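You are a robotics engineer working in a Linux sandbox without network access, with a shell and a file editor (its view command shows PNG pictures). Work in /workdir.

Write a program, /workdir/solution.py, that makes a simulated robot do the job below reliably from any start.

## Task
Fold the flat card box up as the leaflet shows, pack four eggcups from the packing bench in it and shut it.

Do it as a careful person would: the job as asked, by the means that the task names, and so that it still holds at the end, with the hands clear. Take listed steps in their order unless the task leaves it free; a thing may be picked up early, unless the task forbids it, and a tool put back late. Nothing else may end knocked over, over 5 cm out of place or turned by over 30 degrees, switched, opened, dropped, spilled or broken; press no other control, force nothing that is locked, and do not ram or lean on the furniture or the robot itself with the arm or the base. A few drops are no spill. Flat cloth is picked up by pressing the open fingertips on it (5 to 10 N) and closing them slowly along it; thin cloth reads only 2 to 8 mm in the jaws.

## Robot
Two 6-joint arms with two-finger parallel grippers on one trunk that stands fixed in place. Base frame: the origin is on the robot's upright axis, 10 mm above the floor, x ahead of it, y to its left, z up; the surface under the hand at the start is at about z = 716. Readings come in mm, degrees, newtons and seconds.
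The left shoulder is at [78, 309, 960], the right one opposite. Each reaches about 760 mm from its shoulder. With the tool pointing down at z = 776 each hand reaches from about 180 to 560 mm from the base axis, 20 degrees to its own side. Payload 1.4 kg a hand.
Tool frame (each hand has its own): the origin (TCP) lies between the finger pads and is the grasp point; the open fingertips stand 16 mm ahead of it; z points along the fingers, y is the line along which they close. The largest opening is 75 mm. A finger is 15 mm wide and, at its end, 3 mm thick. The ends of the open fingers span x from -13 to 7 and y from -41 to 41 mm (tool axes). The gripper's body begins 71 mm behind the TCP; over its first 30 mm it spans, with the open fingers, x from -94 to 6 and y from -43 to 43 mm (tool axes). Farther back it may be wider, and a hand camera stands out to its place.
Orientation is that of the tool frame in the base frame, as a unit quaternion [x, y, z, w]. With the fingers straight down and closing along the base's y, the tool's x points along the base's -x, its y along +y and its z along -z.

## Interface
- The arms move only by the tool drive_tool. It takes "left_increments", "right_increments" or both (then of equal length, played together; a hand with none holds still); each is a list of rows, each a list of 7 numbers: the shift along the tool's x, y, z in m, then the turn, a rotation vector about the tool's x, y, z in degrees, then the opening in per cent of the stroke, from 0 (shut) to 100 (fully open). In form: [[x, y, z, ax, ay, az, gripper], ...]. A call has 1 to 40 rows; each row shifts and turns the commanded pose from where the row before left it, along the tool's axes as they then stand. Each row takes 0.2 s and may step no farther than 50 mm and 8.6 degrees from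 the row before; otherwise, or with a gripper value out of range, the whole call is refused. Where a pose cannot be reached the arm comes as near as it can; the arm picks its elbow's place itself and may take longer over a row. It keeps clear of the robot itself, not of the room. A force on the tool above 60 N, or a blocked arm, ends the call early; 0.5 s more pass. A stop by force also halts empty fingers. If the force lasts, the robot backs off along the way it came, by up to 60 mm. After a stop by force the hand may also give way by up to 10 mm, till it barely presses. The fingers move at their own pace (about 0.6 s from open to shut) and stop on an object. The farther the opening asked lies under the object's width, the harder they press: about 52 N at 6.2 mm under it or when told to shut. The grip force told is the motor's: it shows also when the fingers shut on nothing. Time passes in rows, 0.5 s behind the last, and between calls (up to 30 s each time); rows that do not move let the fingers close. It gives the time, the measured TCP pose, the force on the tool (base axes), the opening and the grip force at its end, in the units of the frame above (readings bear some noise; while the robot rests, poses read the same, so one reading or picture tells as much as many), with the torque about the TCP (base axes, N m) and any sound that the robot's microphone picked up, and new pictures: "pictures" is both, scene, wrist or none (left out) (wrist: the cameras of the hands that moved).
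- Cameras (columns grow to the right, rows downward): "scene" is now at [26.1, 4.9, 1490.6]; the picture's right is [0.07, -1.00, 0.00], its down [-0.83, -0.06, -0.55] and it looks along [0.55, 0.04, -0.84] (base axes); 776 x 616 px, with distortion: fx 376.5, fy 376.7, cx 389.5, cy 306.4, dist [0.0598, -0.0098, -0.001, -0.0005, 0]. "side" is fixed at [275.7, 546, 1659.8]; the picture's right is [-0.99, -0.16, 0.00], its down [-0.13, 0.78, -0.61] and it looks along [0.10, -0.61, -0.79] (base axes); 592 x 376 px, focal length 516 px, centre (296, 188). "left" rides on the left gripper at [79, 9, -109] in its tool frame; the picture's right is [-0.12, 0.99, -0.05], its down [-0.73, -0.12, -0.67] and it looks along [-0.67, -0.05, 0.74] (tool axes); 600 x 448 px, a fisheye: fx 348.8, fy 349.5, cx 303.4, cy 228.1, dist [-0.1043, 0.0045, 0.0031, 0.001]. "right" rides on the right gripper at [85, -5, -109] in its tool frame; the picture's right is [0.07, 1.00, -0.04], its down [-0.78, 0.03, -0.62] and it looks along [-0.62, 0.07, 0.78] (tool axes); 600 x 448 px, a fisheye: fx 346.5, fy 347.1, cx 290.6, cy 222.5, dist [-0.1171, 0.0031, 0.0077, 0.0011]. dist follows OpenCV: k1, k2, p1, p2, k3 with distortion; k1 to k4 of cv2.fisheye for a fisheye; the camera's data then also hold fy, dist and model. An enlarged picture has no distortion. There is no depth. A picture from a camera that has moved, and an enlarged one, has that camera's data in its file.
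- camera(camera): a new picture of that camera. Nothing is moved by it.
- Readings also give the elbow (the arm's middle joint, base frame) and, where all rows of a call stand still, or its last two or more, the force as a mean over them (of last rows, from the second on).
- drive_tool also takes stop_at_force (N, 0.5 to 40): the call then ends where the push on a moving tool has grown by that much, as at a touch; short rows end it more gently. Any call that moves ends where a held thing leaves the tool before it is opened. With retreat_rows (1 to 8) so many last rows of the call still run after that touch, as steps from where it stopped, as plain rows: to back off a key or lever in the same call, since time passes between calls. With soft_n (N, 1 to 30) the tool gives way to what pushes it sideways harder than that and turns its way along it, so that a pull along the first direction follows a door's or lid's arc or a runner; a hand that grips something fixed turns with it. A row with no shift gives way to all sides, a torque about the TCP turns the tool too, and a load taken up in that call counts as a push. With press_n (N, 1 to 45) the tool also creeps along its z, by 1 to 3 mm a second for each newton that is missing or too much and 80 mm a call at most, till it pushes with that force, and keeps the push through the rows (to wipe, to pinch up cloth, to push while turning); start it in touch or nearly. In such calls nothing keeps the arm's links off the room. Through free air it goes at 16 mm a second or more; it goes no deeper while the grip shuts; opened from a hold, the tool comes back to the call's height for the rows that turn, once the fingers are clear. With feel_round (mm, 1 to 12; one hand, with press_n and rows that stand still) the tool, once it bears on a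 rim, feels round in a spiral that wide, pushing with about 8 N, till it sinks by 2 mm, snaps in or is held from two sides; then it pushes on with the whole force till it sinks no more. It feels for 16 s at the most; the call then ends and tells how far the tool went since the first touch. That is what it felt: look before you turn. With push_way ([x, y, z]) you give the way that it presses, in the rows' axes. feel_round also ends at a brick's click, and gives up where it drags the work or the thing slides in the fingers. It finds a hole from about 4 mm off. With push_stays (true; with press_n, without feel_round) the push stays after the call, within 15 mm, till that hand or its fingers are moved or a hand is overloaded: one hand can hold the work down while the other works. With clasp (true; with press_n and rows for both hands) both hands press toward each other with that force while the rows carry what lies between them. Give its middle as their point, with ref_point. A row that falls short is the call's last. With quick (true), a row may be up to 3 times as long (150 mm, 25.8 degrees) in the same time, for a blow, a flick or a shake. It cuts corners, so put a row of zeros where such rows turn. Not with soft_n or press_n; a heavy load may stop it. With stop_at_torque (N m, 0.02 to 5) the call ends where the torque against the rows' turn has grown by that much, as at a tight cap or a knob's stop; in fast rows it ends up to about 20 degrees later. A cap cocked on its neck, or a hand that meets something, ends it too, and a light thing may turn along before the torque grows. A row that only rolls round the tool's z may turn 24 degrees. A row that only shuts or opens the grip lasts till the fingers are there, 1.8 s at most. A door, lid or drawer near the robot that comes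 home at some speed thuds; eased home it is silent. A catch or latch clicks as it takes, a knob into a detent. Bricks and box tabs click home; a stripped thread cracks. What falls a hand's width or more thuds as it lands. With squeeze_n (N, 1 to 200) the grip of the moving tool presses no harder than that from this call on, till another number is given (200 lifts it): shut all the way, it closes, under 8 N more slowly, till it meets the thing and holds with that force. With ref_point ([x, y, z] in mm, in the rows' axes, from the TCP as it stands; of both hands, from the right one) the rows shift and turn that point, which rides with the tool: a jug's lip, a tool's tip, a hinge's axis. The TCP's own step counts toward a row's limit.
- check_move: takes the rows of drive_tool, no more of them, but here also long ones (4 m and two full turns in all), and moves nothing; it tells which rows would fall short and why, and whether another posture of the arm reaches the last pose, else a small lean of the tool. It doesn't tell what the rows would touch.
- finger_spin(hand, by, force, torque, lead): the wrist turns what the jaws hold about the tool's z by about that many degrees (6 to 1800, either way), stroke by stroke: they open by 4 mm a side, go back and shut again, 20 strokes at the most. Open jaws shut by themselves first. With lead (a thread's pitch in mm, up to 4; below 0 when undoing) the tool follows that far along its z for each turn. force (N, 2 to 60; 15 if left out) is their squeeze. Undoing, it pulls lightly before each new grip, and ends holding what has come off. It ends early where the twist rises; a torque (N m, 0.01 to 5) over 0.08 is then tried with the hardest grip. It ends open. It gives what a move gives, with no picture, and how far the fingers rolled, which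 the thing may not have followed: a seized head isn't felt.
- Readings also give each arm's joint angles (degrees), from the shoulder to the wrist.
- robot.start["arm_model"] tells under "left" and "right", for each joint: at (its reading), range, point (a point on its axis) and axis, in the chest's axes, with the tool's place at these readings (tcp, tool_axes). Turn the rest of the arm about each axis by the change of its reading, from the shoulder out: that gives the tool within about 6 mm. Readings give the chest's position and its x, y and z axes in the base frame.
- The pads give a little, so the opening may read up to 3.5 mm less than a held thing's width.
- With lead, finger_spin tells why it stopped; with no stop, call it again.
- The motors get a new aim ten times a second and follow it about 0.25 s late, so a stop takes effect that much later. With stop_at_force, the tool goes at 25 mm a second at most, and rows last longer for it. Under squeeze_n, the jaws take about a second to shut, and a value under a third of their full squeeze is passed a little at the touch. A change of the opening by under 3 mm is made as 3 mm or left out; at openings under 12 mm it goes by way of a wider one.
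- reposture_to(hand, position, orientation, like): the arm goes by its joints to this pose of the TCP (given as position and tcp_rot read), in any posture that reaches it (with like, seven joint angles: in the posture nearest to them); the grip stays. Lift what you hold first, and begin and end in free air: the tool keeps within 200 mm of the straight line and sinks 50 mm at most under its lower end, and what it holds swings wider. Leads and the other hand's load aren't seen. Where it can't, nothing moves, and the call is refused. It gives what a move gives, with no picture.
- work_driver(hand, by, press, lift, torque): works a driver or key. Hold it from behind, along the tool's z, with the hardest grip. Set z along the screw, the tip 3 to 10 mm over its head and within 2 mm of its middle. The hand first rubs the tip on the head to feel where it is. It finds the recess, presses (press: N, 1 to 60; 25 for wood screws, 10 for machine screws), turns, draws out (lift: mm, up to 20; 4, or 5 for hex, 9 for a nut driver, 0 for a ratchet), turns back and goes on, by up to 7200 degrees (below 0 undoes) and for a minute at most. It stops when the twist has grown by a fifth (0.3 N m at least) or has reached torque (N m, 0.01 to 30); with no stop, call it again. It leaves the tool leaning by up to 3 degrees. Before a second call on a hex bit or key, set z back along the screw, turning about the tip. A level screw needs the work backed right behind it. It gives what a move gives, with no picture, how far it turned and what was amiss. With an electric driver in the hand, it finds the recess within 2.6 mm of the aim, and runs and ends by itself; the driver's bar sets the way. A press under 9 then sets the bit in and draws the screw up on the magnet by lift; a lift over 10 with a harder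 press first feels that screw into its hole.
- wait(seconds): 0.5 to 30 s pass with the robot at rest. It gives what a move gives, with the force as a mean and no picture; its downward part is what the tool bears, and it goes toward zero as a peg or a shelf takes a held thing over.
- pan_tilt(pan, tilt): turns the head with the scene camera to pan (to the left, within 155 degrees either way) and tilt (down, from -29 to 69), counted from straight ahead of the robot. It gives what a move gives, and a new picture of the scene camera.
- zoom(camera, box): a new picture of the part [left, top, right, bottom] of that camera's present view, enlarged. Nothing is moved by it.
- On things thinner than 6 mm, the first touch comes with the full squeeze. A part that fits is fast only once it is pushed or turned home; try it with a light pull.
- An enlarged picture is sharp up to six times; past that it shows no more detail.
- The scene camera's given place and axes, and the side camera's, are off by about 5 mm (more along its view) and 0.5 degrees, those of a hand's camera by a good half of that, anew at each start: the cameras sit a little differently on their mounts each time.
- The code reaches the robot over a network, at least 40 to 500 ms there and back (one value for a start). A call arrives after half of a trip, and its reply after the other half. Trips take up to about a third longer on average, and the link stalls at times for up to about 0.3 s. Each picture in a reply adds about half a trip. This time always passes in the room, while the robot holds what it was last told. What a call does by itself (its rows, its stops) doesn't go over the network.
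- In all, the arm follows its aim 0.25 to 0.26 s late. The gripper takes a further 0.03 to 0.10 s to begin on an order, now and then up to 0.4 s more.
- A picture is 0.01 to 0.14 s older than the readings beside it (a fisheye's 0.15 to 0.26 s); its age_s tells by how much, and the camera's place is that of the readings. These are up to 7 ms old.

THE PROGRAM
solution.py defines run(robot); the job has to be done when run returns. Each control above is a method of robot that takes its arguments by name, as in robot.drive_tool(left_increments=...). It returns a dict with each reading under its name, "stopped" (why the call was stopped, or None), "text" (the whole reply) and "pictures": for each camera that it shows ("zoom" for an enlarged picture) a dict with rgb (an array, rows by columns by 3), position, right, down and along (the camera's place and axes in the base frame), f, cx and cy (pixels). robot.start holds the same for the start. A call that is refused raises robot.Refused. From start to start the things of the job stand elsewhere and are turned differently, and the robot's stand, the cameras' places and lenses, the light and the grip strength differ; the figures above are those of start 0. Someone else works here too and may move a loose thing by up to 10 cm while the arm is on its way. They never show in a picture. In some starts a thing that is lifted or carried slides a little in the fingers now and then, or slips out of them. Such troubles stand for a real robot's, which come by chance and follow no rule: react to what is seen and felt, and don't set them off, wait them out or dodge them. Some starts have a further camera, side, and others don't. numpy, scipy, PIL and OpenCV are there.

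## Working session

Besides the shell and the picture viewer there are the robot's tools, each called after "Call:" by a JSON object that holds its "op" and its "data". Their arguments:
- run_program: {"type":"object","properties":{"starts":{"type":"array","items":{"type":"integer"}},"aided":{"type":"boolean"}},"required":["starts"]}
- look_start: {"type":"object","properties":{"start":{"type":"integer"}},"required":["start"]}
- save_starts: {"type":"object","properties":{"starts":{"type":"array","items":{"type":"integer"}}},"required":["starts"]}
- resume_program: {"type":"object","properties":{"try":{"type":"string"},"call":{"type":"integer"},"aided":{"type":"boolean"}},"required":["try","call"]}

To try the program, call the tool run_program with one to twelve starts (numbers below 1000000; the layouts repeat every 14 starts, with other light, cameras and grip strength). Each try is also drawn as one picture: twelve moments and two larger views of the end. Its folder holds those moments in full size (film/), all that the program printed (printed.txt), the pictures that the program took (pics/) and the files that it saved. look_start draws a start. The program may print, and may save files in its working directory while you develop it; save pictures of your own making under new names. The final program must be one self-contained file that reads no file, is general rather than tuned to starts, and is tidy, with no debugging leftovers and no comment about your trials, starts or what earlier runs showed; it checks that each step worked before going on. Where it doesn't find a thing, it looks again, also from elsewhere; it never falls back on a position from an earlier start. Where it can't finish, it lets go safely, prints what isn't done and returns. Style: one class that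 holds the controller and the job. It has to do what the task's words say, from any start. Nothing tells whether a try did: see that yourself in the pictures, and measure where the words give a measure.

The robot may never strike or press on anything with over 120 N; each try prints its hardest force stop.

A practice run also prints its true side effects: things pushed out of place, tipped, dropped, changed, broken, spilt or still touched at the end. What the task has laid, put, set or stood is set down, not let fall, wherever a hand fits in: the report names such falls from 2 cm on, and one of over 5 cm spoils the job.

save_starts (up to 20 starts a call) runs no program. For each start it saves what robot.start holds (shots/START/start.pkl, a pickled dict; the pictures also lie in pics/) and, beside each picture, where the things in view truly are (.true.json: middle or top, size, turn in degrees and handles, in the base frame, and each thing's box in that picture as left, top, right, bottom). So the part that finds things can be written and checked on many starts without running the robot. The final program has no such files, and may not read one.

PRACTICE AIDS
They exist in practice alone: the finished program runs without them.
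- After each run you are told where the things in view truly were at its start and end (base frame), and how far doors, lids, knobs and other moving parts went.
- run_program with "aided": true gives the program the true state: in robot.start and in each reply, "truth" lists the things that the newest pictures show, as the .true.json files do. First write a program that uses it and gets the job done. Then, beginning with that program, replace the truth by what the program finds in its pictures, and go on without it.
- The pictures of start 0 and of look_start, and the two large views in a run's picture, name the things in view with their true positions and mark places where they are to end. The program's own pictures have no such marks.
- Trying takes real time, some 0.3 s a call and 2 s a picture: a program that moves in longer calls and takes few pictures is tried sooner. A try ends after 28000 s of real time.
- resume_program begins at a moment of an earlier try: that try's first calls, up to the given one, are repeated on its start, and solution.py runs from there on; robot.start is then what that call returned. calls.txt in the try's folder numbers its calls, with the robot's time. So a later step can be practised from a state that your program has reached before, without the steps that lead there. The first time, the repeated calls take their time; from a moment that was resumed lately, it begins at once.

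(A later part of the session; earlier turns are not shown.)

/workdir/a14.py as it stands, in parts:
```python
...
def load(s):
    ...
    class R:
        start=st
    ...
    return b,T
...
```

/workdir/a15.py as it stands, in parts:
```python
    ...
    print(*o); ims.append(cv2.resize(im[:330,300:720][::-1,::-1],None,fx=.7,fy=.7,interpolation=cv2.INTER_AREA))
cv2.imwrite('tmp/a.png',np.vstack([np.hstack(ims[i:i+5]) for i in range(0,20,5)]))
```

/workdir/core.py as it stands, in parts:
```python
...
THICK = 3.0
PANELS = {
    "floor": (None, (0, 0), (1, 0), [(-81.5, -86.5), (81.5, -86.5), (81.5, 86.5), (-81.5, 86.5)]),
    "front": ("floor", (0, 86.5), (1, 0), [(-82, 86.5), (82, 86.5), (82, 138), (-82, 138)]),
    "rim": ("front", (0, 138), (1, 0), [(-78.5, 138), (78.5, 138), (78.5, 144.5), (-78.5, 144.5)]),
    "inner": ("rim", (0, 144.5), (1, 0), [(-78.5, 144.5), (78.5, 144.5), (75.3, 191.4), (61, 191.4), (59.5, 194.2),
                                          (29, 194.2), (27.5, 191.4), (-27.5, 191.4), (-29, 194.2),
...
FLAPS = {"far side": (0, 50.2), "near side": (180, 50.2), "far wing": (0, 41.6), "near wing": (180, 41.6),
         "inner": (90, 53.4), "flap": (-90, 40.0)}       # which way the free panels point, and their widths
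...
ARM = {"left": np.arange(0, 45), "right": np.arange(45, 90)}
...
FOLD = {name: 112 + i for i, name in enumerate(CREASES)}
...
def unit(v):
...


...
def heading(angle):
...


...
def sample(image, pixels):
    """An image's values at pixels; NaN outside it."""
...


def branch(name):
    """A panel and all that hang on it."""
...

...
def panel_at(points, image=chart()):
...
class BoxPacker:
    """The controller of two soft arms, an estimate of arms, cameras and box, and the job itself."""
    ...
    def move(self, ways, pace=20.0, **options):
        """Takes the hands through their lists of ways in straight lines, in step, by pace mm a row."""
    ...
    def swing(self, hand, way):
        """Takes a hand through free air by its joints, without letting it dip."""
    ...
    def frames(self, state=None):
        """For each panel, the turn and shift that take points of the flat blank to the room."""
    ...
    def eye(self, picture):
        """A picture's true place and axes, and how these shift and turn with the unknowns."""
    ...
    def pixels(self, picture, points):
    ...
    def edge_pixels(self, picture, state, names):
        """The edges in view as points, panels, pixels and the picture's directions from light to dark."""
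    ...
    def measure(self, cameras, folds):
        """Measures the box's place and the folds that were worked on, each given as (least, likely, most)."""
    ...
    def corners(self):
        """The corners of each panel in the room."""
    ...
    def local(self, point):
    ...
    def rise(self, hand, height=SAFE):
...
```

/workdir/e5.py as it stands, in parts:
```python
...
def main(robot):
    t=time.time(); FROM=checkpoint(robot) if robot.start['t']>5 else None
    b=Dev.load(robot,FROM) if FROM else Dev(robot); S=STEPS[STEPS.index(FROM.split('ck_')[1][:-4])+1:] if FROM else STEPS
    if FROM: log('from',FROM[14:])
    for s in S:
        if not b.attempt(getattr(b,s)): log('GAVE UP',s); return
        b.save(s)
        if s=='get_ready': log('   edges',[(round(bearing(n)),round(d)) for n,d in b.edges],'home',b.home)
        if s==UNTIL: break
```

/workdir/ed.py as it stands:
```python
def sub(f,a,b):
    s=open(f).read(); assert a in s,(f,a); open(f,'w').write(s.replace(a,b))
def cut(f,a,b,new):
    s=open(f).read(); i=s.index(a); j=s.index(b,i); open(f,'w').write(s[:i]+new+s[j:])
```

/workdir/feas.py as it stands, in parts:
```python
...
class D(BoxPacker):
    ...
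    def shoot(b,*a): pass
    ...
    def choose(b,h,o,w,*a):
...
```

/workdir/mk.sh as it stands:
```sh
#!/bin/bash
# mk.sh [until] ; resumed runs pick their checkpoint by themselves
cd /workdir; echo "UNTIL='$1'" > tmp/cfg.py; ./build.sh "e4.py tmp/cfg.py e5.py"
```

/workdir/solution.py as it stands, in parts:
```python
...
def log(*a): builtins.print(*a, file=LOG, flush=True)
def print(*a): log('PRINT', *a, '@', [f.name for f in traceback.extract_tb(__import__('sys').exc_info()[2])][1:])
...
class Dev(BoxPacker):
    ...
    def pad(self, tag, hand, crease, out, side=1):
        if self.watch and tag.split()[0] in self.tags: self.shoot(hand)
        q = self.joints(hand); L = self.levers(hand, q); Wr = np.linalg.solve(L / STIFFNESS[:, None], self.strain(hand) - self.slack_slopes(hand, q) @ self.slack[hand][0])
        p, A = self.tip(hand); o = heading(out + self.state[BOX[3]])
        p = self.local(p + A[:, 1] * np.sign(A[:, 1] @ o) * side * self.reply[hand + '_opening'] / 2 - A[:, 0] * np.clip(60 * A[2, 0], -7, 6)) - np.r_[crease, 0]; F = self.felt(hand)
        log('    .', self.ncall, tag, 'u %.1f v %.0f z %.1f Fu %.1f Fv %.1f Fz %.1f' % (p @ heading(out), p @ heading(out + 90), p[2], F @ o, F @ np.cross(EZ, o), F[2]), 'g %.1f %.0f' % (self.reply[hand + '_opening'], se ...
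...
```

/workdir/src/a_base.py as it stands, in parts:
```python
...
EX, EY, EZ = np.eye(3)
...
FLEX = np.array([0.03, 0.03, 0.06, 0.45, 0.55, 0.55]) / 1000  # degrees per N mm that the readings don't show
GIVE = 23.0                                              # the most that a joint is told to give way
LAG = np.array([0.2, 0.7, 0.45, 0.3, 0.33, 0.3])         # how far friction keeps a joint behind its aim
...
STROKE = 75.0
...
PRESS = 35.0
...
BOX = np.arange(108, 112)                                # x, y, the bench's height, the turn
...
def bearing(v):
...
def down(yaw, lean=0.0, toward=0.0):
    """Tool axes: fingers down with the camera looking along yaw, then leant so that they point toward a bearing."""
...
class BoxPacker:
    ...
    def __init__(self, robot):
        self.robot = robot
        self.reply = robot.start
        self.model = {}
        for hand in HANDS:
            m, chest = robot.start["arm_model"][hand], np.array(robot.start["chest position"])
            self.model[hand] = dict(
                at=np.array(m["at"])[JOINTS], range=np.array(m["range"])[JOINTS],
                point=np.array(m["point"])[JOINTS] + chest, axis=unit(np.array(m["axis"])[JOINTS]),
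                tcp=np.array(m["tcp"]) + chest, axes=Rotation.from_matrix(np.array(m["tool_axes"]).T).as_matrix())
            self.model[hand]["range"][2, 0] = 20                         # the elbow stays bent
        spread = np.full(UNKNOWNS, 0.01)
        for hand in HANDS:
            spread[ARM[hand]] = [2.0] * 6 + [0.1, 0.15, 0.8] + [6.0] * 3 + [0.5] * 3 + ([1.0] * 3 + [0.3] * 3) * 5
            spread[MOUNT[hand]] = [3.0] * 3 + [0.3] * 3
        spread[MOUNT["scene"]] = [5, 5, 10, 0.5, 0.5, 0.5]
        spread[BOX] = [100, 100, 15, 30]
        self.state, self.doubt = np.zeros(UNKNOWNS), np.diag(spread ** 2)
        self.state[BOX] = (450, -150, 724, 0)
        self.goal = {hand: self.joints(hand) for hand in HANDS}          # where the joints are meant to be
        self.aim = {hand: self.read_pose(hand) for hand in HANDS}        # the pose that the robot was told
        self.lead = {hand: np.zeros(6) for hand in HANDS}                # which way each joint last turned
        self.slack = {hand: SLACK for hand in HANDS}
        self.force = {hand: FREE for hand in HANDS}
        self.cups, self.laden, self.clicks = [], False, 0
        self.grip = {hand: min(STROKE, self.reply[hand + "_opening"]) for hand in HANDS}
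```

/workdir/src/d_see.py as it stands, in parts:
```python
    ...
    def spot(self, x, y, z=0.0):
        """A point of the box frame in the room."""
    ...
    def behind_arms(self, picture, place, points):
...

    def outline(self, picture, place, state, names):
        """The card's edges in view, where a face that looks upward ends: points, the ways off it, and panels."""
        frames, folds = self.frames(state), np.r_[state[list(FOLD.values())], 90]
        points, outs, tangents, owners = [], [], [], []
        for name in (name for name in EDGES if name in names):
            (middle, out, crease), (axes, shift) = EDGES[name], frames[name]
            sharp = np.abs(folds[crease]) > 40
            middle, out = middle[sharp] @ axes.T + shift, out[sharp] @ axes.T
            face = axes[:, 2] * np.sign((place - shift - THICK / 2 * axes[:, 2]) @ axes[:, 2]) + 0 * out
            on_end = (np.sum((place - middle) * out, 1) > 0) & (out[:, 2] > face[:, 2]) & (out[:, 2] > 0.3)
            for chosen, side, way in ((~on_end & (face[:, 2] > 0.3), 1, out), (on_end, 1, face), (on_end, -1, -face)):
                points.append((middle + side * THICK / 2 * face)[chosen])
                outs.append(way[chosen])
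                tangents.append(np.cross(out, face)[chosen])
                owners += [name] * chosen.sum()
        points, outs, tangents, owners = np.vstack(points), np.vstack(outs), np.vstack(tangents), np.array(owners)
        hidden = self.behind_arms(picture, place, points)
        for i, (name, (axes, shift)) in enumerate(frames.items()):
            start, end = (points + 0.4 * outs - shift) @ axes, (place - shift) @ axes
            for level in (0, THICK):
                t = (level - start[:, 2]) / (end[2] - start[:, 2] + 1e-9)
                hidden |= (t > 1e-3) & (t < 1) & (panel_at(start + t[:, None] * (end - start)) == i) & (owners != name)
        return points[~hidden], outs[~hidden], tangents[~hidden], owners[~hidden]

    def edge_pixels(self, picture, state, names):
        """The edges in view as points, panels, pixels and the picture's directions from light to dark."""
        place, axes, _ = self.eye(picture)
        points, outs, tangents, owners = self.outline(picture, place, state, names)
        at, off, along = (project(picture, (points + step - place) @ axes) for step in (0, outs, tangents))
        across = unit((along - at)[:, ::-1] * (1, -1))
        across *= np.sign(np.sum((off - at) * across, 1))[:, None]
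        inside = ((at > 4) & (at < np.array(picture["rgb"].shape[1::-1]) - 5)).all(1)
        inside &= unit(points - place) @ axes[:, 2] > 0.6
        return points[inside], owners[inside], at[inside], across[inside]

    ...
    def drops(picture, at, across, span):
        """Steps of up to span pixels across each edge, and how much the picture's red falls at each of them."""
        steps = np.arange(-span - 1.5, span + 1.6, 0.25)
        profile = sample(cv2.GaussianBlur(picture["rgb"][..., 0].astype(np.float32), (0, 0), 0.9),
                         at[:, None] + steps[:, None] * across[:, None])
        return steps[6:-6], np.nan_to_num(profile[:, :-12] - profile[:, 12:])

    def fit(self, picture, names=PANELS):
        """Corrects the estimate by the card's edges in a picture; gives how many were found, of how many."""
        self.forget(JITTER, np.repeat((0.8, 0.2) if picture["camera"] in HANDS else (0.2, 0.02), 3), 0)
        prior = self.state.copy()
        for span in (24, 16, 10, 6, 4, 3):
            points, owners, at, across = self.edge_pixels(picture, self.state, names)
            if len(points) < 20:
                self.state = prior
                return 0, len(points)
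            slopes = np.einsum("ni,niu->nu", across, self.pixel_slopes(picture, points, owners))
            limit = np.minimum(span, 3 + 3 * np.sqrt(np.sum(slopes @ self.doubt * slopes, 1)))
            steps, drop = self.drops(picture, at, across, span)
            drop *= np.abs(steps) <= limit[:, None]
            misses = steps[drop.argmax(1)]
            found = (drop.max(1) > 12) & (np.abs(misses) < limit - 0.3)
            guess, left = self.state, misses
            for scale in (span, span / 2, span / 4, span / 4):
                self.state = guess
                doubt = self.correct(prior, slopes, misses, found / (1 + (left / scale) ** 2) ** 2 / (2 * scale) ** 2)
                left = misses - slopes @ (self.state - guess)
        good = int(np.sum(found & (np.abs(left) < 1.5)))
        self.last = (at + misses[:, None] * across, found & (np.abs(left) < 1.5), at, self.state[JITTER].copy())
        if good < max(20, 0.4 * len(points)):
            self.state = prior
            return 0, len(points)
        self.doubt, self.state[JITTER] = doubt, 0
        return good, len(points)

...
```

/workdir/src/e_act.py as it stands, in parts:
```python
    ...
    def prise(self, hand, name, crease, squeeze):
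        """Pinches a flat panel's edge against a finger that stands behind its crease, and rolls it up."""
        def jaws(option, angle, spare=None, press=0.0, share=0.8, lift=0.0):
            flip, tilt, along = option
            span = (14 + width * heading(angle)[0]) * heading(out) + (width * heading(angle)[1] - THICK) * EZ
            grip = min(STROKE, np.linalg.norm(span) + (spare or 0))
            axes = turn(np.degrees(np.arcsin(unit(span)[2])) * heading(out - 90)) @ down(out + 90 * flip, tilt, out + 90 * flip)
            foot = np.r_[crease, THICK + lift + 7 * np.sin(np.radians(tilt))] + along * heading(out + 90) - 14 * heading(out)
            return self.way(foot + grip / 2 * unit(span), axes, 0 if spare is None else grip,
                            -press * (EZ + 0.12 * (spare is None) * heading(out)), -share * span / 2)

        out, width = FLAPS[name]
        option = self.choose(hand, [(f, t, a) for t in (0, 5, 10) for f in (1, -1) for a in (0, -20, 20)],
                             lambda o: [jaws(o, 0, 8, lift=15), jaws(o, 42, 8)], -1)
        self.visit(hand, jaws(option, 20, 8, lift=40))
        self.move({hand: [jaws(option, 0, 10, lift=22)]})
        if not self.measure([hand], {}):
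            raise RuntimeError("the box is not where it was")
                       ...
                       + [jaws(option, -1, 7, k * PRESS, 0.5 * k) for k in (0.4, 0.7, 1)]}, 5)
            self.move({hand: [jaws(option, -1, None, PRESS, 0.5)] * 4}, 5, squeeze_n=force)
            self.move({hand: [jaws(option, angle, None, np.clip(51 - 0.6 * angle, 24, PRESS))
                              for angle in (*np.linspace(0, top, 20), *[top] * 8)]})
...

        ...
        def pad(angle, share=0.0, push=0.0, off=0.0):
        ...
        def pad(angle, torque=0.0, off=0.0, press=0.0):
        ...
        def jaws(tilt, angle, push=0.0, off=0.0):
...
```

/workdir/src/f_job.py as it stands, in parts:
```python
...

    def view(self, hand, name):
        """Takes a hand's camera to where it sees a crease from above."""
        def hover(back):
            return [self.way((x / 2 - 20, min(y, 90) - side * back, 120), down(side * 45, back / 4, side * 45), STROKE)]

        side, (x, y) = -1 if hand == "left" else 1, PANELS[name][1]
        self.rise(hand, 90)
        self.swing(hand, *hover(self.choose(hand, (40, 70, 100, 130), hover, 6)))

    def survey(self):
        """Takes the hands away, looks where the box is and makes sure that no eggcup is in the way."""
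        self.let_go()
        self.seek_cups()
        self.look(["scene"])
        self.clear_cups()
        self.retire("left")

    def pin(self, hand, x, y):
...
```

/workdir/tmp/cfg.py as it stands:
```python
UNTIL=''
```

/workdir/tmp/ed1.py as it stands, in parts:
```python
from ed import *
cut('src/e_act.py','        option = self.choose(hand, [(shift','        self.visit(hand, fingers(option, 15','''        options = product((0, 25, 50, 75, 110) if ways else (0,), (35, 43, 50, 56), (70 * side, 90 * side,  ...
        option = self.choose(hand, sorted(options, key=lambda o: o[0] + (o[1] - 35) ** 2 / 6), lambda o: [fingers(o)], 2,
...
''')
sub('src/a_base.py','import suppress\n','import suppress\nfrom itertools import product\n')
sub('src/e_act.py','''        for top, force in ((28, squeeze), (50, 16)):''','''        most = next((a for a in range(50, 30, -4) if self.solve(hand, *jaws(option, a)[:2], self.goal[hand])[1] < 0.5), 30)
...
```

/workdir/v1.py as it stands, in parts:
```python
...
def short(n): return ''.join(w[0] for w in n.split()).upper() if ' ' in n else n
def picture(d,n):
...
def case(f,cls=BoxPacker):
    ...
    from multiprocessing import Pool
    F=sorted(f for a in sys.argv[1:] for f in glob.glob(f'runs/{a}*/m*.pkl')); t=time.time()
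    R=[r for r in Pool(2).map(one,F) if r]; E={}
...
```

```bash
cd /workdir && cat > v2.py <<'E'
from v1 import *
ims=[]
for a in sys.argv[1:]:
    r,n=a.split(':'); b,cams,folds,T,fresh,P=case('runs/%s/m%03d.pkl'%(r.replace('s','_start'),int(n)))
    b.measure(cams,folds); print(a,[(short(k),round(b.state[FOLD[k]]),T[k]) for k in folds])
    if os.environ.get('TRUE'):
        for k in T: b.state[FOLD[k]]=T[k]
    for c in cams:
        p=P[c]; _,_,at,ac=b.edge_pixels(p,b.state,PANELS)[:4]; k=list(folds)[0]
        u=b.pixels(p,np.vstack([x for nm,x in zip(b.frames(),b.corners()) if nm in branch(k)])); m=np.clip((u.min(0)+u.max(0))/2,50,500); h=min(250,max(np.ptp(u,axis=0))/2+25); s=220/h
        M=np.array([[s,0,220-s*m[0]],[0,s,180-s*m[1]]]); im=cv2.warpAffine(p['rgb'][...,::-1].copy(),M,(440,360),flags=cv2.INTER_CUBIC)
        for x in at@M[:,:2].T+M[:,2]: cv2.circle(im,tuple(np.int32(x.round())),1,(255,0,0),-1)
        ims.append(im)
while len(ims)%4: ims.append(0*ims[0])
cv2.imwrite('tmp/a.png',np.vstack([np.hstack(ims[i:i+4]) for i in range(0,len(ims),4)]))
E
TRUE=1 python3 v2.py 065s4:131 065s4:426 065s4:316 065s4:690
```

```text
065s4:131 [('FS', 14, 60.6)]
065s4:426 [('NS', 107, 93.0), ('NFE', -20, -36.1), ('NBE', -50, -36.1)]
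065s4:316 [('flap', 14, 20.7)]
065s4:690 [('FW', 8, 16.0)]
```

View /workdir/tmp/a.png

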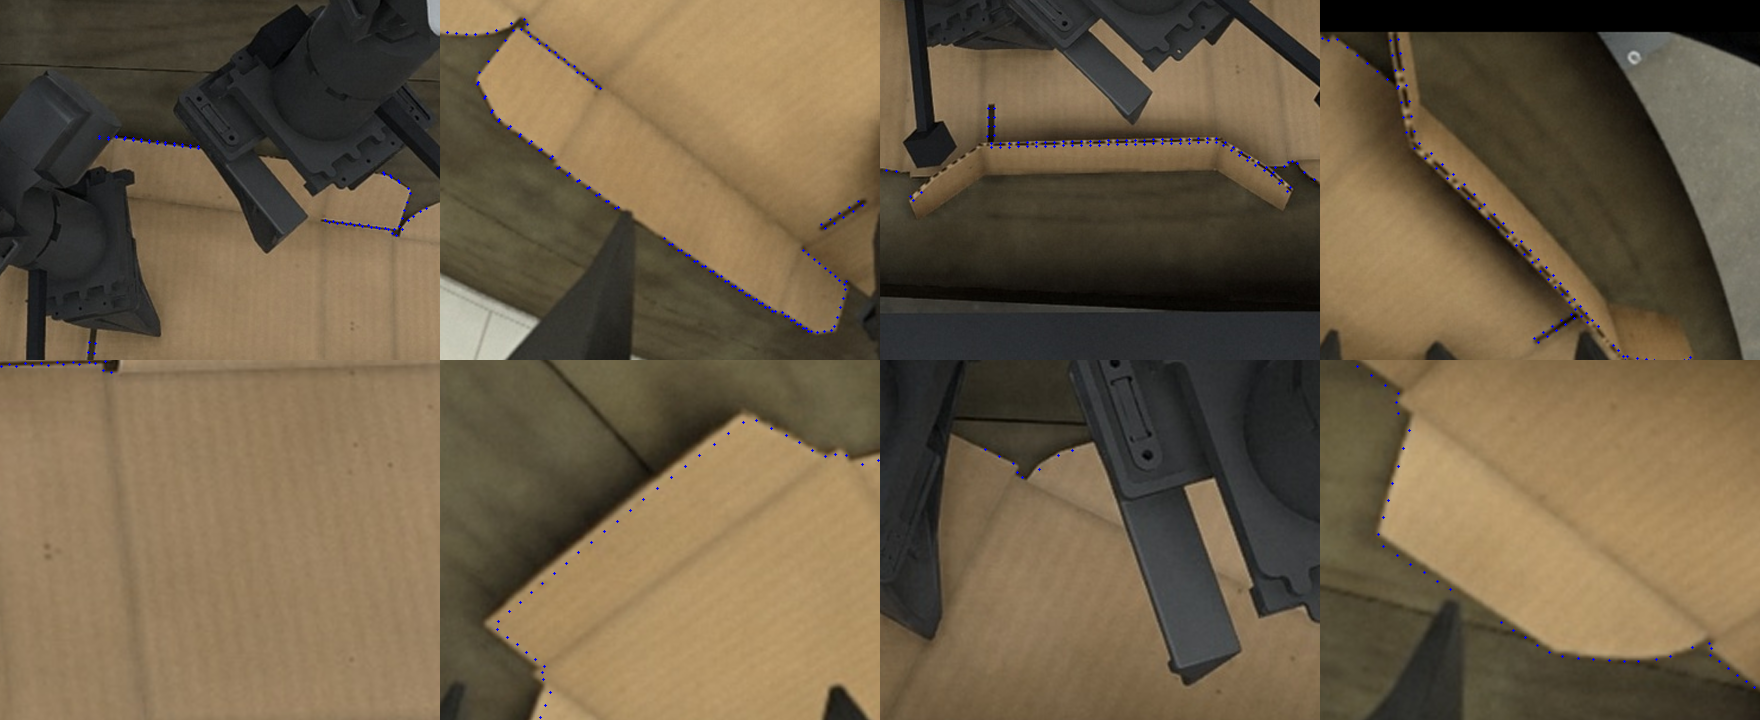

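```bash
cd /workdir && cat > v3.py <<'E'
from v1 import *
ims=[]
F=sorted(f for a in ('058','061','062','063','064','065') for f in glob.glob(f'runs/{a}*/m*.pkl'))
for f in F:
    c=case(f)
    if not c: continue
    b,cams,folds,T,fresh,P=c
    ks=[k for k in folds if k in fresh and T[k]>50 and k in FLAPS]
    if not ks: continue
    for k in T: b.state[FOLD[k]]=T[k]
    b.measure(cams,folds)
    for k in T: b.state[FOLD[k]]=T[k]
    k=ks[0]; ax,sh=b.frames()[k]; o,w=FLAPS[k]; mid=np.r_[PANELS[k][1],1.5]+w*heading(o)
    for cam in cams:
        p=P[cam]; pl=b.eye(p)[0]; m=ax@mid+sh; t=ax@heading(o+90); n=unit(np.cross(t,pl-m)); n*=np.sign(n@ax[:,2])
        U,V=np.meshgrid(np.arange(-50,50,.4),np.arange(-10,10,.4)); u=b.pixels(p,m+U[...,None]*t+V[...,None]*n).astype(np.float32)
        im=cv2.remap(p['rgb'][...,::-1].copy(),u[...,0],u[...,1],cv2.INTER_CUBIC); im[25,:6]=im[25,-6:]=(255,0,0)
        cv2.putText(im,'%s %s%.0f %s'%(f[5:8]+f.split('start')[1].split('/')[0],short(k),T[k],cam[0]),(2,9),0,.33,(255,255,255)); ims.append(cv2.copyMakeBorder(im,1,1,1,1,0))
print(len(ims)); ims=ims[:66]
while len(ims)%6: ims.append(0*ims[0])
cv2.imwrite('tmp/a.png',np.vstack([np.hstack(ims[i:i+6]) for i in range(0,len(ims),6)]))
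E
python3 v3.py
```

```text
70
```

View /workdir/tmp/a.png

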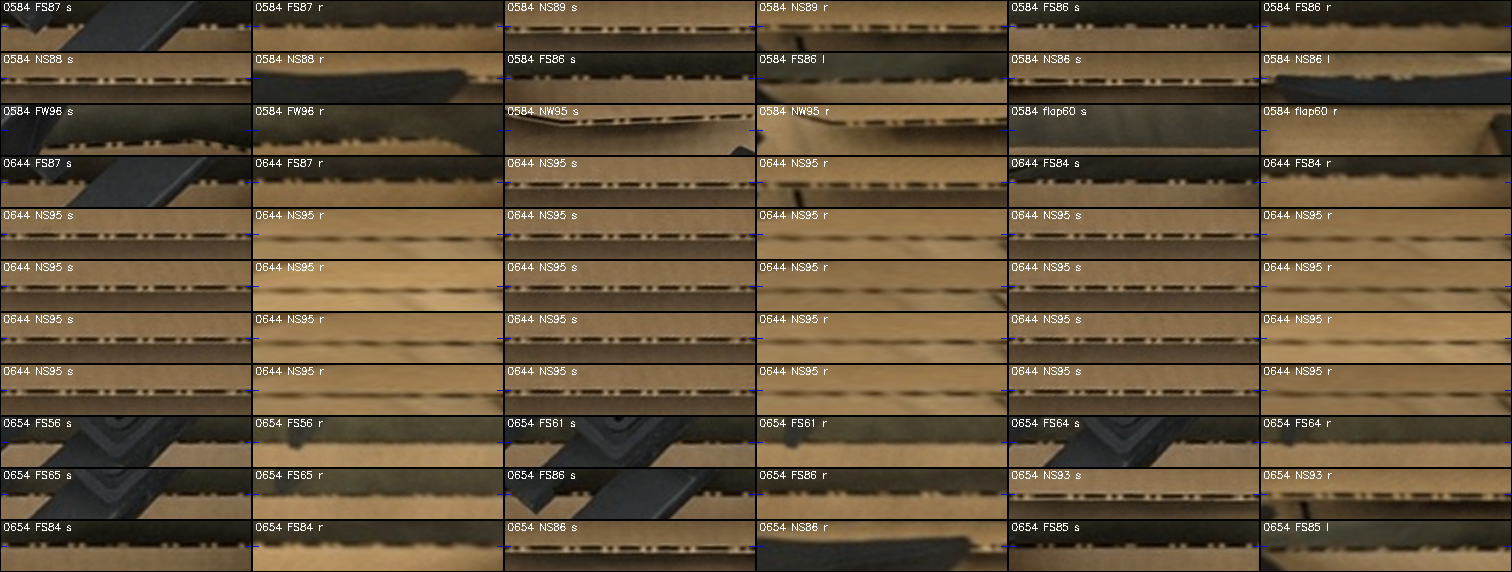

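```bash
cd /workdir && cat > tmp/p.py <<'E'
from ed import *
f='src/d_see.py'
cut(f,'    def outline(','    def edge_pixels(','''    def outline(self, picture, place, state, names):
        """The edges in view where light card ends, at the bench or a dark cut: points, ways into the dark, panels."""
        frames, folds = self.frames(state), np.r_[state[list(FOLD.values())], 90]
        points, outs, tangents, owners, rear = [], [], [], [], []
        for name in (name for name in EDGES if name in names):
            (middle, out, crease), (axes, shift) = EDGES[name], frames[name]
            sharp = np.abs(folds[crease]) > 40
            middle, out = middle[sharp] @ axes.T + shift, out[sharp] @ axes.T
            face = axes[:, 2] * np.sign((place - shift - THICK / 2 * axes[:, 2]) @ axes[:, 2]) + 0 * out
            cut = (np.sum(unit(place - middle) * out, 1) > 0.5) & (out[:, 2] > 0.3) & (crease[sharp] < 0)
            for chosen, side, way in ((~cut & (face[:, 2] > 0.3), 1, out), (cut, 1, -face), (cut, -1, face)):
                points.append((middle + side * THICK / 2 * face)[chosen])
                outs.append(way[chosen])
                tangents.append(np.cross(out, face)[chosen])
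                owners += [name] * chosen.sum()
                rear += [side < 0] * chosen.sum()
        points, outs, tangents, owners = np.vstack(points), np.vstack(outs), np.vstack(tangents), np.array(owners)
        hidden, unlit = self.behind_arms(picture, place, points), np.array(rear, bool)
        for i, (name, (axes, shift)) in enumerate(frames.items()):
            start, end = (points + 0.4 * outs - shift) @ axes, (place - shift) @ axes
            for level in (0, THICK):
                t = (level - start[:, 2]) / (end[2] - start[:, 2] + 1e-9)
                met = (panel_at(start + t[:, None] * (end - start)) == i) & (owners != name)
                hidden |= met & (t > 1e-3) & (t < 1)
                unlit &= ~met
        return [values[~hidden & ~unlit] for values in (points, outs, tangents, owners)]

''')
sub(f,'''        profile = sample(cv2.GaussianBlur(picture["rgb"][..., 0].astype(np.float32), (0, 0), 0.9),
                         at[:, None] + steps[:, None] * across[:, None])
''','''        red = cv2.GaussianBlur(picture["rgb"][..., 0].astype(np.float32), (0, 0), 0.9)
        profile = np.mean([sample(red, (at + aside * across[:, ::-1] * (1, -1))[:, None] + steps[:, None] * across[:, None])
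                           for aside in (-4, -2, 0, 2, 4)], 0)
''')
E
PYTHONPATH=. python3 tmp/p.py; ./mk.sh; OMP_NUM_THREADS=1 python3 v1.py 058 059 06
```

```text
058s4:272 FFE=-20(-14) | 058s4:346 inner=28(21) | 058s4:358 inner=65(49) | 064s4:264 FFE=-20(-14) | 064s4:352 LOST NS=90(29) NFE=-20(0) NBE=-20(0) | 065s4:316 flap=14(21) | 065s4:333 flap=24(31) | 065s4:488 inner=31(24) | 065s4:499 inner=61(49) | 065s4:660 LOST FW=95(17) | 065s4:690 FW=8(16) | 065s4:718 LOST FW=95(52)
121 cases 41s inner n11 -0.6±5.0 FS n20 -0.3±0.9 FW n11 0.5±1.3 NS n60 0.1±1.2 NW n7 -1.6±1.2 flap n7 -2.5±4.0 FFE n5 0.9±2.5 FBE n6 -0.2±0.1 NFE n9 -0.7±0.6 NBE n21 1.1±1.3 front n4 -5.2±0.7 back n2 -0.6±0.1
```

```bash
cd /workdir && TRUE=1 python3 v2.py 065s4:488 065s4:499
```

```text
065s4:488 [('front', 39, 44.5), ('inner', 31, 23.8)]
065s4:499 [('front', 41, 44.7), ('inner', 61, 48.9)]
```

View /workdir/tmp/a.png

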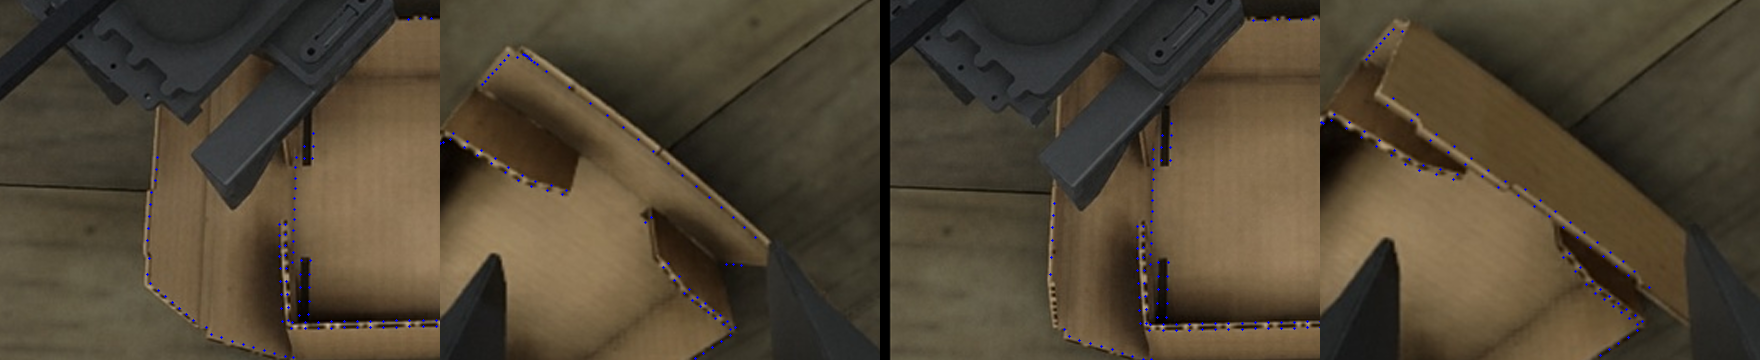

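```bash
cd /workdir && cat > tmp/p.py <<'E'
from ed import *
f='src/d_see.py'
sub(f,'''        """The edges in view where light card ends, at the bench or a dark cut: points, ways into the dark, panels."""''',
'''        """The edges in view as points, ways from light to dark, tangents and panels.  Cuts across flutes are dark."""''')
sub(f,'''            middle, out = middle[sharp] @ axes.T + shift, out[sharp] @ axes.T
''','''            middle, out, dark = middle[sharp] @ axes.T + shift, out[sharp] @ axes.T, np.abs(out[sharp, 0]) > 0.6
''')
sub(f,'''            for chosen, side, way in ((~cut & (face[:, 2] > 0.3), 1, out), (cut, 1, -face), (cut, -1, face)):''',
'''            darker = np.where(dark[:, None], -face, face)
            for chosen, side, way in ((~cut & (face[:, 2] > 0.3), 1, out), (cut, 1, darker), (cut, -1, -darker)):''')
sub(f,'''                rear += [side < 0] * chosen.sum()''','''                rear += list(dark[chosen] & (side < 0))''')
f='src/f_job.py'
cut(f,'    def view(','    def survey(','''    def view(self, hand, name):
        """Takes a hand's camera to where it sees a crease from above and, if it can, from outside."""
        def sight(option):
            return down(*option) @ (-0.33, 0, 0.94)

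        def hover(option):
            return [self.way(target - 250 * sight(option) + down(*option) @ (-82, 0, 125), down(*option), STROKE)]

        out = heading(FLAPS[name][0]) if name in FLAPS else np.zeros(3)
        target = self.local(np.mean(self.corners()[list(PANELS).index(name)], 0)) * (1, 1, 0) - 15 * out + 15 * EZ
        ahead = bearing(self.spot(*target) - self.model[hand]["point"][0]) - self.state[BOX[3]]
        options = product(ahead + np.arange(-100, 101, 25), (0, 12, 24, 36), (ahead - 60, ahead, ahead + 60))
        options = sorted(options, key=lambda option: np.linalg.norm(sight(option) + EZ + 0.4 * out))
        self.rise(hand, 90)
        self.swing(hand, *hover(self.choose(hand, options, hover, 6)))

''')
sub('src/a_base.py','GIVE = 23.0 ','GIVE = 20.0 ')
E
PYTHONPATH=. python3 tmp/p.py; ./mk.sh; OMP_NUM_THREADS=1 python3 v1.py 058 059 06; cat feas.py a19.py
```

```text
058s4:243 flap=15(21) | 058s4:272 FFE=-20(-14) | 058s4:346 inner=34(21) | 058s4:358 inner=61(49) | 058s4:439 flap=68(60) | 064s4:264 FFE=-20(-14) | 064s4:352 LOST NS=90(29) NFE=-20(0) NBE=-20(0) | 065s4:316 flap=14(21) | 065s4:488 inner=32(24) | 065s4:499 inner=57(49) | 065s4:660 LOST FW=95(17) | 065s4:690 LOST FW=95(16) | 065s4:718 LOST FW=95(52)
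121 cases 43s inner n11 -0.6±5.0 FS n20 -0.3±0.9 FW n10 0.6±1.1 NS n60 0.1±1.2 NW n7 -1.6±1.2 flap n7 -2.5±2.4 FFE n5 0.9±2.5 FBE n6 -0.2±0.1 NFE n9 -0.7±0.6 NBE n21 1.1±1.3 front n4 -4.3±0.8 back n2 -0.6±0.1
"""dry feasibility of the folding steps at work poses"""
import os,sys,pickle,numpy as np,traceback
os.chdir('/workdir/tmp/dry'); open('log.txt','w').close(); sys.path.insert(0,'/workdir')
import solution as S
from solution import *
from builtins import print
start=pickle.load(open('/workdir/shots/4/start.pkl','rb'))
V=os.environ.get("V")
class R: start=start
S.print=lambda *a: D.out.append(a) or print("PRINT",*a)
class D(BoxPacker):
    out=[]; foot=[]
    def call(b,control,**k):
        r=dict(start,stopped=None,text='heard: click')
        for h in HANDS:
            t,A=b.chain(h,b.goal[h])[:2]; r[h+'_position']=t; r[h+'_tcp_rot']=Rotation.from_matrix(A).as_quat(); r[h+'_joint angles']=np.insert(b.goal[h],2,0); r[h+'_opening']=b.grip[h]
        b.reply=r; b.clicks+=1; return r
    def posture(b,h): return b.goal[h]
    def pad(b,*a): pass
    def shoot(b,*a): pass
    def measure(b,*a): return True
    def seek_cups(b):
        for h in HANDS: b.retire(h)
    def clear_cups(b): pass
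    def look(b,c,folds={}):
        for n,v in folds.items(): b.state[FOLD[n]]=v[1]
        return 100
    def choose(b,h,o,w,*a):
        o=BoxPacker.choose(b,h,o,w,*a); m=b.margin(h,w(o),b.obstacles(),*a[1:])
        if V and a[1:] and a[1] is not None: b.out.append("H%d/%d/%d"%o)
        if m<2: b.out.append('%s:%.0f%s'%(traceback.extract_stack()[-2].name[:7],m,'' if m<-50 else 'jebxta'[b.rooms.argmin()]))
        return o
    def play(b,tracks,**o):
        n=len(next(iter(tracks.values()))); g=tg=99
        for k in list(range(0,n,3))+[n-1]:
            B=[b.balls(h,*(tracks[h][k][:2] if h in tracks else (b.goal[h],b.grip[h]))) for h in HANDS]
            g=min(g,b.gap(*B)); tg=min(tg,*map(b.trunk_gap,B))
            for p in np.vstack(B):
                d=p[2]-b.state[BOX[2]]-42
                if d<p[3]: b.foot.append((*b.local(p[:3])[:2],np.sqrt(p[3]**2-max(d,0)**2)))
        if g<8 or tg<8: b.out.append('%s:G%.0f/T%.0f'%([f.name for f in traceback.extract_stack() if f.name not in('play','move','visit','swing','rise','both')][-1][:7],g,tg))
        d=max(np.abs(b.levers(h,q)@f/STIFFNESS).max() for h in tracks for q,_,f in tracks[h])
        if d>24: b.out.append('%s:D%.0f'%([f.name for f in traceback.extract_stack() if f.name not in('play','move','visit','swing','rise','both')][-1][:7],d))
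        BoxPacker.play(b,tracks,**o)
def go(x,y,th,steps=('fetch_blank','break_creases','raise_sides','tuck_ears','fold_front','fold_back','fold_lid','lift_lid','shut')):
    b=D(R); b.out=[]; b.state[BOX]=(x,y,722,th); b.home=np.array([x,y,th]); b.edges=[(heading(7),float(os.environ.get("E",200)))]
    for h in HANDS: b.retire(h)
    for s in steps:
        try: getattr(b,s)()
        except RuntimeError as e: b.out.append('FAIL '+s+' '+str(e)[4:9]); b.force={h:FREE for h in HANDS}
    print(x,y,th,*b.out,flush=True); return b
if __name__=='__main__':
    for a in sys.argv[1:]: b=go(*map(float,a.split(',')))
    np.save('foot.npy',np.array(D.foot))
from feas import *
L=[(380,-240,-17,220,-7),(502,-292,-2,319,7),(516,-275,17,286,7),(494,-183,25,298,5),(351,-161,-9,223,0),(358,-174,32,239,5),(439,-276,22,256,-5),(410,-264,2,229,2),(409,-245,-27,217,-5),(366,-256,3,250,0),(518,-193,-33,256,1),(537,-54,-19,268,-1),(460,-295,-1,263,0),(487,-184,10,358,5)]
for i,(x,y,th,e,a) in list(enumerate(L))[int(sys.argv[1])::2]:
    b=D(R); b.out=[]; b.state[BOX]=(x,y,722,th); b.home=np.array([398,-5,0]); b.edges=[(heading(a),e)]
    for h in HANDS: b.retire(h)
    try: b.fetch_blank()
    except RuntimeError as e: b.out.append('FAIL '+str(e)[4:])
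    print(i,*b.out)
```

```bash
cd /workdir && python3 v2.py 065s4:488 058s4:439
```

```text
065s4:488 [('front', 40, 44.5), ('inner', 32, 23.8)]
058s4:439 [('flap', 68, 60.1)]
```

View /workdir/tmp/a.png

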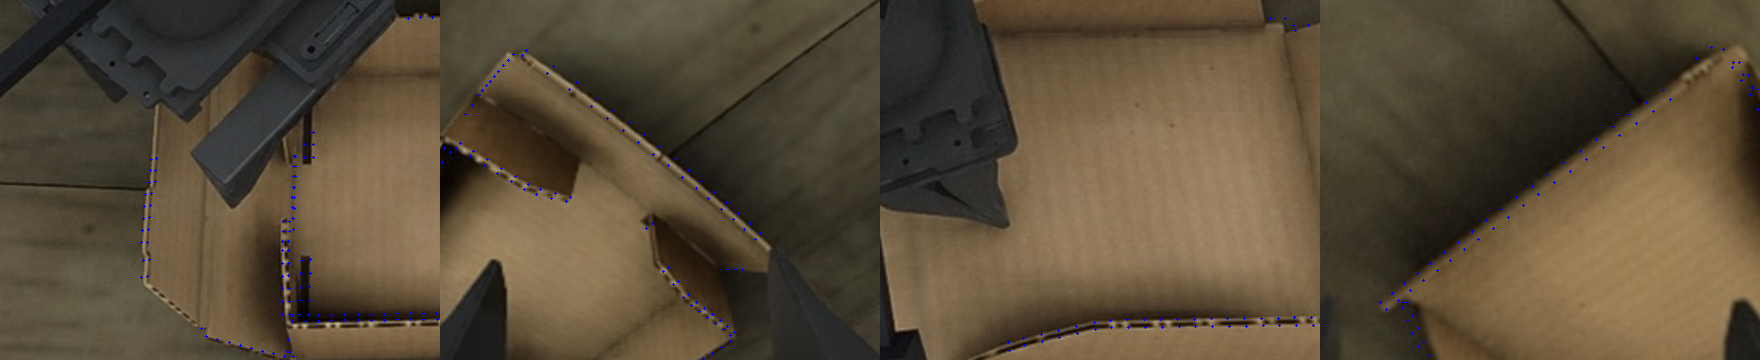

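```bash
cd /workdir && cat > tmp/q.py <<'E'
from v1 import *
b,cams,folds,T,fresh,P=case('runs/065_start4/m488.pkl')
for k in T: b.state[FOLD[k]]=T[k]
for c in cams:
    p=P[c]; pts,outs,tg,ow=b.outline(p,b.eye(p)[0],b.state,['inner'])
    print(c,len(pts)); print(np.array([np.r_[b.local(x),o] for x,o in zip(pts,outs)])[::4])
E
PYTHONPATH=. python3 tmp/q.py; grep -n "dark" src/d_see.py
```

```text
97:        """The edges in view as points, ways from light to dark, tangents and panels.  Cuts across flutes are dark."""
103:            middle, out, dark = middle[sharp] @ axes.T + shift, out[sharp] @ axes.T, np.abs(out[sharp, 0]) > 0.6
106:            darker = np.where(dark[:, None], -face, face)
107:            for chosen, side, way in ((~cut & (face[:, 2] > 0.3), 1, out), (cut, 1, darker), (cut, -1, -darker)):
112:                rear += list(dark[chosen] & (side < 0))
125:        """The edges in view as points, panels, pixels and the picture's directions from light to dark."""
262:        """The feet of the eggcups about a place, the clearest first.  Each shows as a light ring with a dark inside."""Traceback (most recent call last):
  File "/workdir/tmp/q.py", line 1, in <module>
    from v1 import *
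  File "/workdir/v1.py", line 2, in <module>
    from core import *
  File "/workdir/core.py", line 11, in <module>
    import cv2
ModuleNotFoundError: No module named 'cv2'
```

```bash
cd /workdir && printf '#!/bin/bash\ncd /workdir; OMP_NUM_THREADS=1 PYTHONPATH=.:$PYTHONPATH python3 "$@"\n' > py && chmod +x py && ./py tmp/q.py
```

```text
scene 27
[[-75.5 141.6  84.   -1.    0.    0.1]
 [-77.4 132.1  58.4  -1.    0.    0.1]
 [-18.4 142.6  86.8   0.   -0.9   0.3]
 [-44.2 143.6  89.4   0.   -0.9   0.3]
 [-72.3 142.6  86.8   0.   -0.9   0.3]
 [-32.  146.4  88.4  -0.    0.9  -0.3]
 [-56.5 146.4  88.4  -0.    0.9  -0.3]]
left 37
[[-75.5 141.6  84.   -1.    0.    0.1]
 [-77.4 132.1  58.4  -1.    0.    0.1]
 [ 12.3 142.6  86.8   0.   -0.9   0.3]
 [-12.2 142.6  86.8   0.   -0.9   0.3]
 [-38.1 143.6  89.4   0.   -0.9   0.3]
 [-64.  142.6  86.8   0.   -0.9   0.3]
 [  6.1 145.4  85.7  -0.    0.9  -0.3]
 [-18.4 145.4  85.7  -0.    0.9  -0.3]
 [-44.2 146.4  88.4  -0.    0.9  -0.3]
 [-72.3 145.4  85.7  -0.    0.9  -0.3]]
```

```bash
cd /workdir && sed -i 's/for span in (24, 16, 10, 6, 4, 3):/for span in (54, 36, 24, 16, 10, 6, 4, 3):/' src/d_see.py && ./mk.sh && cat > tmp/q.py <<'E'
from v1 import *
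d='runs/065_start10'; ims=[]
fs=[int(os.path.basename(f)[1:4]) for f in sorted(glob.glob(d+'/p*_left.jpg'))][:4]
b=BoxPacker.__new__(BoxPacker); b.__dict__.update(pickle.load(open(f'{d}/p{fs[0]:03d}.pkl','rb'))[1])
for n in fs:
    p=picture(d,n); im=p['rgb'][...,::-1].copy()
    for x in b.edge_pixels(p,b.state,PANELS)[2]: cv2.circle(im,tuple(np.int32(x)),1,(255,0,0),-1)
    t=time.time(); print(n,b.fit(p),time.time()-t,b.state[ARM['left']][:9])
    for x in b.edge_pixels(p,b.state,PANELS)[2]: cv2.circle(im,tuple(np.int32(x)),1,(0,0,255),-1)
    ims.append(im)
cv2.imwrite('tmp/a.png',cv2.resize(np.hstack(ims),None,fx=.75,fy=.75,interpolation=cv2.INTER_AREA))
E
./py tmp/q.py
```

```text
25 (84, 104) 0.12904906272888184 [-1.1  0.9  1.   2.2 -0.8 -1.6  0.   0.   0.3]
27 (212, 227) 0.16956830024719238 [-0.8  0.7  0.7  4.5  0.3 -0.2  0.   0.   0.6]
29 (176, 186) 0.15055346488952637 [-1.5  0.8  0.2  4.9 -0.5 -0.7  0.   0.   0.9]
36 (96, 149) 0.13312292098999023 [-1.3  1.  -1.   7.   0.3 -0.9  0.1 -0.  -0.2]
```

View /workdir/tmp/a.png

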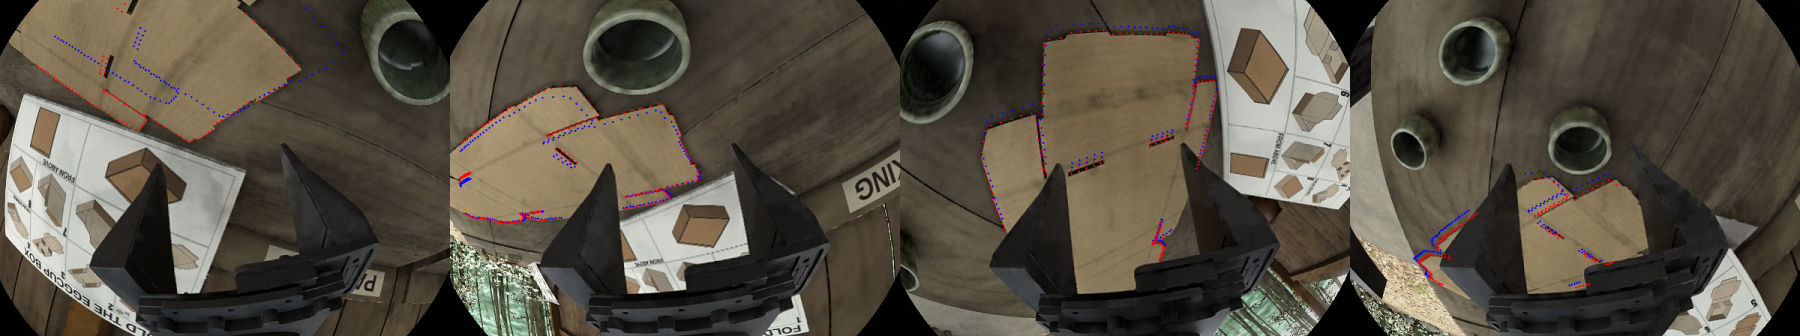

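```bash
cd /workdir && cat > tmp/p.py <<'E'
from ed import *
sub('src/d_see.py','(54, 36, 24,','(80, 54, 36, 24,')
sub('src/a_base.py','[2.0] * 6 + [0.1','[2, 2, 2, 3, 3, 3] + [0.1')
sub('src/e_act.py','''            self.move({hand: [jaws(option, -1, None, PRESS, 0.5)] * 4}, 5, squeeze_n=force)
''','''            self.pad("pressed", hand, crease, out)
            self.move({hand: [jaws(option, -1, None, PRESS, 0.5)] * 4}, 5, squeeze_n=force)
            self.pad("pinched", hand, crease, out)
''')
sub('e5.py',"    if FROM: log('from',FROM[14:])","    if FROM: log('from',FROM[14:])\n    b.tags=TAGS; b.watch=('near side','far side') if TAGS else ()")
sub('dev.py',"if self.watch and tag.split()[0] in self.tags: self.shoot(hand)","if self.watch and tag.split()[0] in self.tags: self.shoot(hand, (160, 90, 440, 300))")
E
./py tmp/p.py; cat > mk.sh <<'E'
#!/bin/bash
# mk.sh [until] [tags at which pad() takes a hand picture]; resumed runs pick their checkpoint by themselves
cd /workdir; echo "UNTIL='$1'; TAGS='$2'.split()" > tmp/cfg.py; ./build.sh "e4.py tmp/cfg.py e5.py"
E
./mk.sh fetch_blank "pressed pinched"; sed -i 's/if d>24/if d>21/' feas.py; (V=1 ./py a19.py 0 > tmp/o0 & V=1 ./py a19.py 1 > tmp/o1; wait; cat tmp/o0 tmp/o1); V=1 ./py feas.py 398,-5,0
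```

```text
0 H25/43/-70
2 prise:1j H75/43/-70 hold:D25
4 H25/43/-70
6 prise:D23 H0/43/-70 hold:D27
8 prise:D22 H75/43/-28 hold:D25
10 H110/50/-13 hold:D28
12 prise:D23 H50/43/-53 hold:D26
1 prise:D21 H75/50/-49 hold:D29
3 H0/35/-70 hold:D22
5 prise:D23 H0/35/-70 hold:D23
7 prise:D23 H25/43/-70 hold:D23
9 prise:D22 H25/43/-70 hold:D25
11 H110/43/-16 hold:D24
13 prise:D21 H25/43/-70 hold:D22
398.0 -5.0 0.0 prise:D22 H25/43/-70 prise:D21 H25/43/-70 H25/43/-70 hold:D21 H0/43/-57 hold:D26 H0/43/-53 hold:D26 H0/43/-70 hold:D22 hold:D21
```

Call:
{"op": "resume_program", "data": {"try": "065_start13", "call": 69, "aided": true}}

```text
start 13: the program ran to its end; ended at 532 s after 141 calls; force stops 0; side effects: cup box hangs over the edge; picture: runs/066_start13/film.png
truly, at the start (base frame, mm): flat card box middle [487.0, -184.0, 732.0], turned -170.0 degrees; eggcup middle [511.0, 118.0, 747.0], turned 149.0 degrees; flat card box inside top [487.0, -185.0, 733.0], turned -170.0 degrees; eggcup middle [407.0, 168.0, 747.0], turned 98.0 degrees; eggcup middle [422.0, 57.0, 747.0], turned 38.0 degrees; eggcup middle [669.0, 100.0, 747.0], turned -159.0 degrees; flat card box right front ear middle [362.0, -92.0, 732.0], turned to -0.0 degrees (shut 90.0, open 0.0); flat card box right side middle [381.0, -203.0, 732.0], turned to 0.0 degrees (shut 90.0, open 0.0); flat card box front wall middle [467.0, -73.0, 732.0], turned to -0.0 degrees (shut 90.0, open 0.0); flat card box wall top middle [462.0, -45.0, 732.0], turned to -0.0 degrees (shut 90.0, open 0.0); flat card box inner wall middle [457.0, -17.0, 732.0], turned to -0.0 degrees (shut 90.0, open 0.0); flat card box right back ear middle [401.0, -313.0, 732.0], turned to 0.0 degrees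 (shut 90.0, open 0.0); flat card box left front ear middle [572.0, -54.0, 732.0], turned to -0.0 degrees (shut 90.0, open 0.0); flat card box back wall middle [507.0, -294.0, 732.0], turned to -0.0 degrees (shut 90.0, open 0.0); flat card box left side middle [592.0, -165.0, 732.0], turned to -0.0 degrees (shut 90.0, open 0.0); flat card box right lid wing middle [431.0, -420.0, 732.0], turned to 0.0 degrees (shut 90.0, open 0.0)
truly, at the end (base frame, mm): flat card box middle [412.0, -8.0, 732.0], turned 179.0 degrees; eggcup middle [603.0, 299.0, 747.0], turned 164.0 degrees; flat card box inside top [412.0, -9.0, 733.0], turned 179.0 degrees; eggcup middle [603.0, 221.0, 747.0], turned 52.0 degrees; eggcup middle [606.0, 141.0, 747.0], turned 98.0 degrees; eggcup middle [669.0, 100.0, 747.0], turned -159.0 degrees; paperweight middle [418.0, 745.0, 776.0], turned -36.0 degrees; folded green t-shirt middle [389.0, 785.0, 760.0]; folded green t-shirt middle [391.0, 776.0, 740.0]; flat card box lid flap middle [406.0, -329.0, 732.0], turned to 0.0 degrees (shut 90.0, open 0.0); flat card box right lid wing middle [311.0, -228.0, 732.0], turned to 0.0 degrees (shut 90.0, open 0.0)
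truly, parts that move: flat card box right front ear turns from 90 (shut) to 0 (open) degrees: -0 at the start, -0 to -0 on the way, 0 at the end; flat card box right side turns from 90 (shut) to 0 (open) degrees: 0 at the start, 0 to 113.4 on the way, 60.4 at the end; flat card box front wall turns from 90 (shut) to 0 (open) degrees: -0 at the start, -0 to 0.2 on the way, 0 at the end; flat card box wall top turns from 90 (shut) to 0 (open) degrees: -0 at the start, -0 to -0 on the way, -0 at the end; flat card box inner wall turns from 90 (shut) to 0 (open) degrees: -0 at the start, -0 to -0 on the way, -0 at the end; flat card box right back ear turns from 90 (shut) to 0 (open) degrees: 0 at the start, 0 to 0.1 on the way, 0.1 at the end; flat card box left front ear turns from 90 (shut) to 0 (open) degrees: -0 at the start, -0 to -0 on the way, 0 at the end; flat card box back wall turns from 90 (shut) to 0 (open) degrees: -0 at the start, -0.7 to -0 on the way, -0 at the end
```

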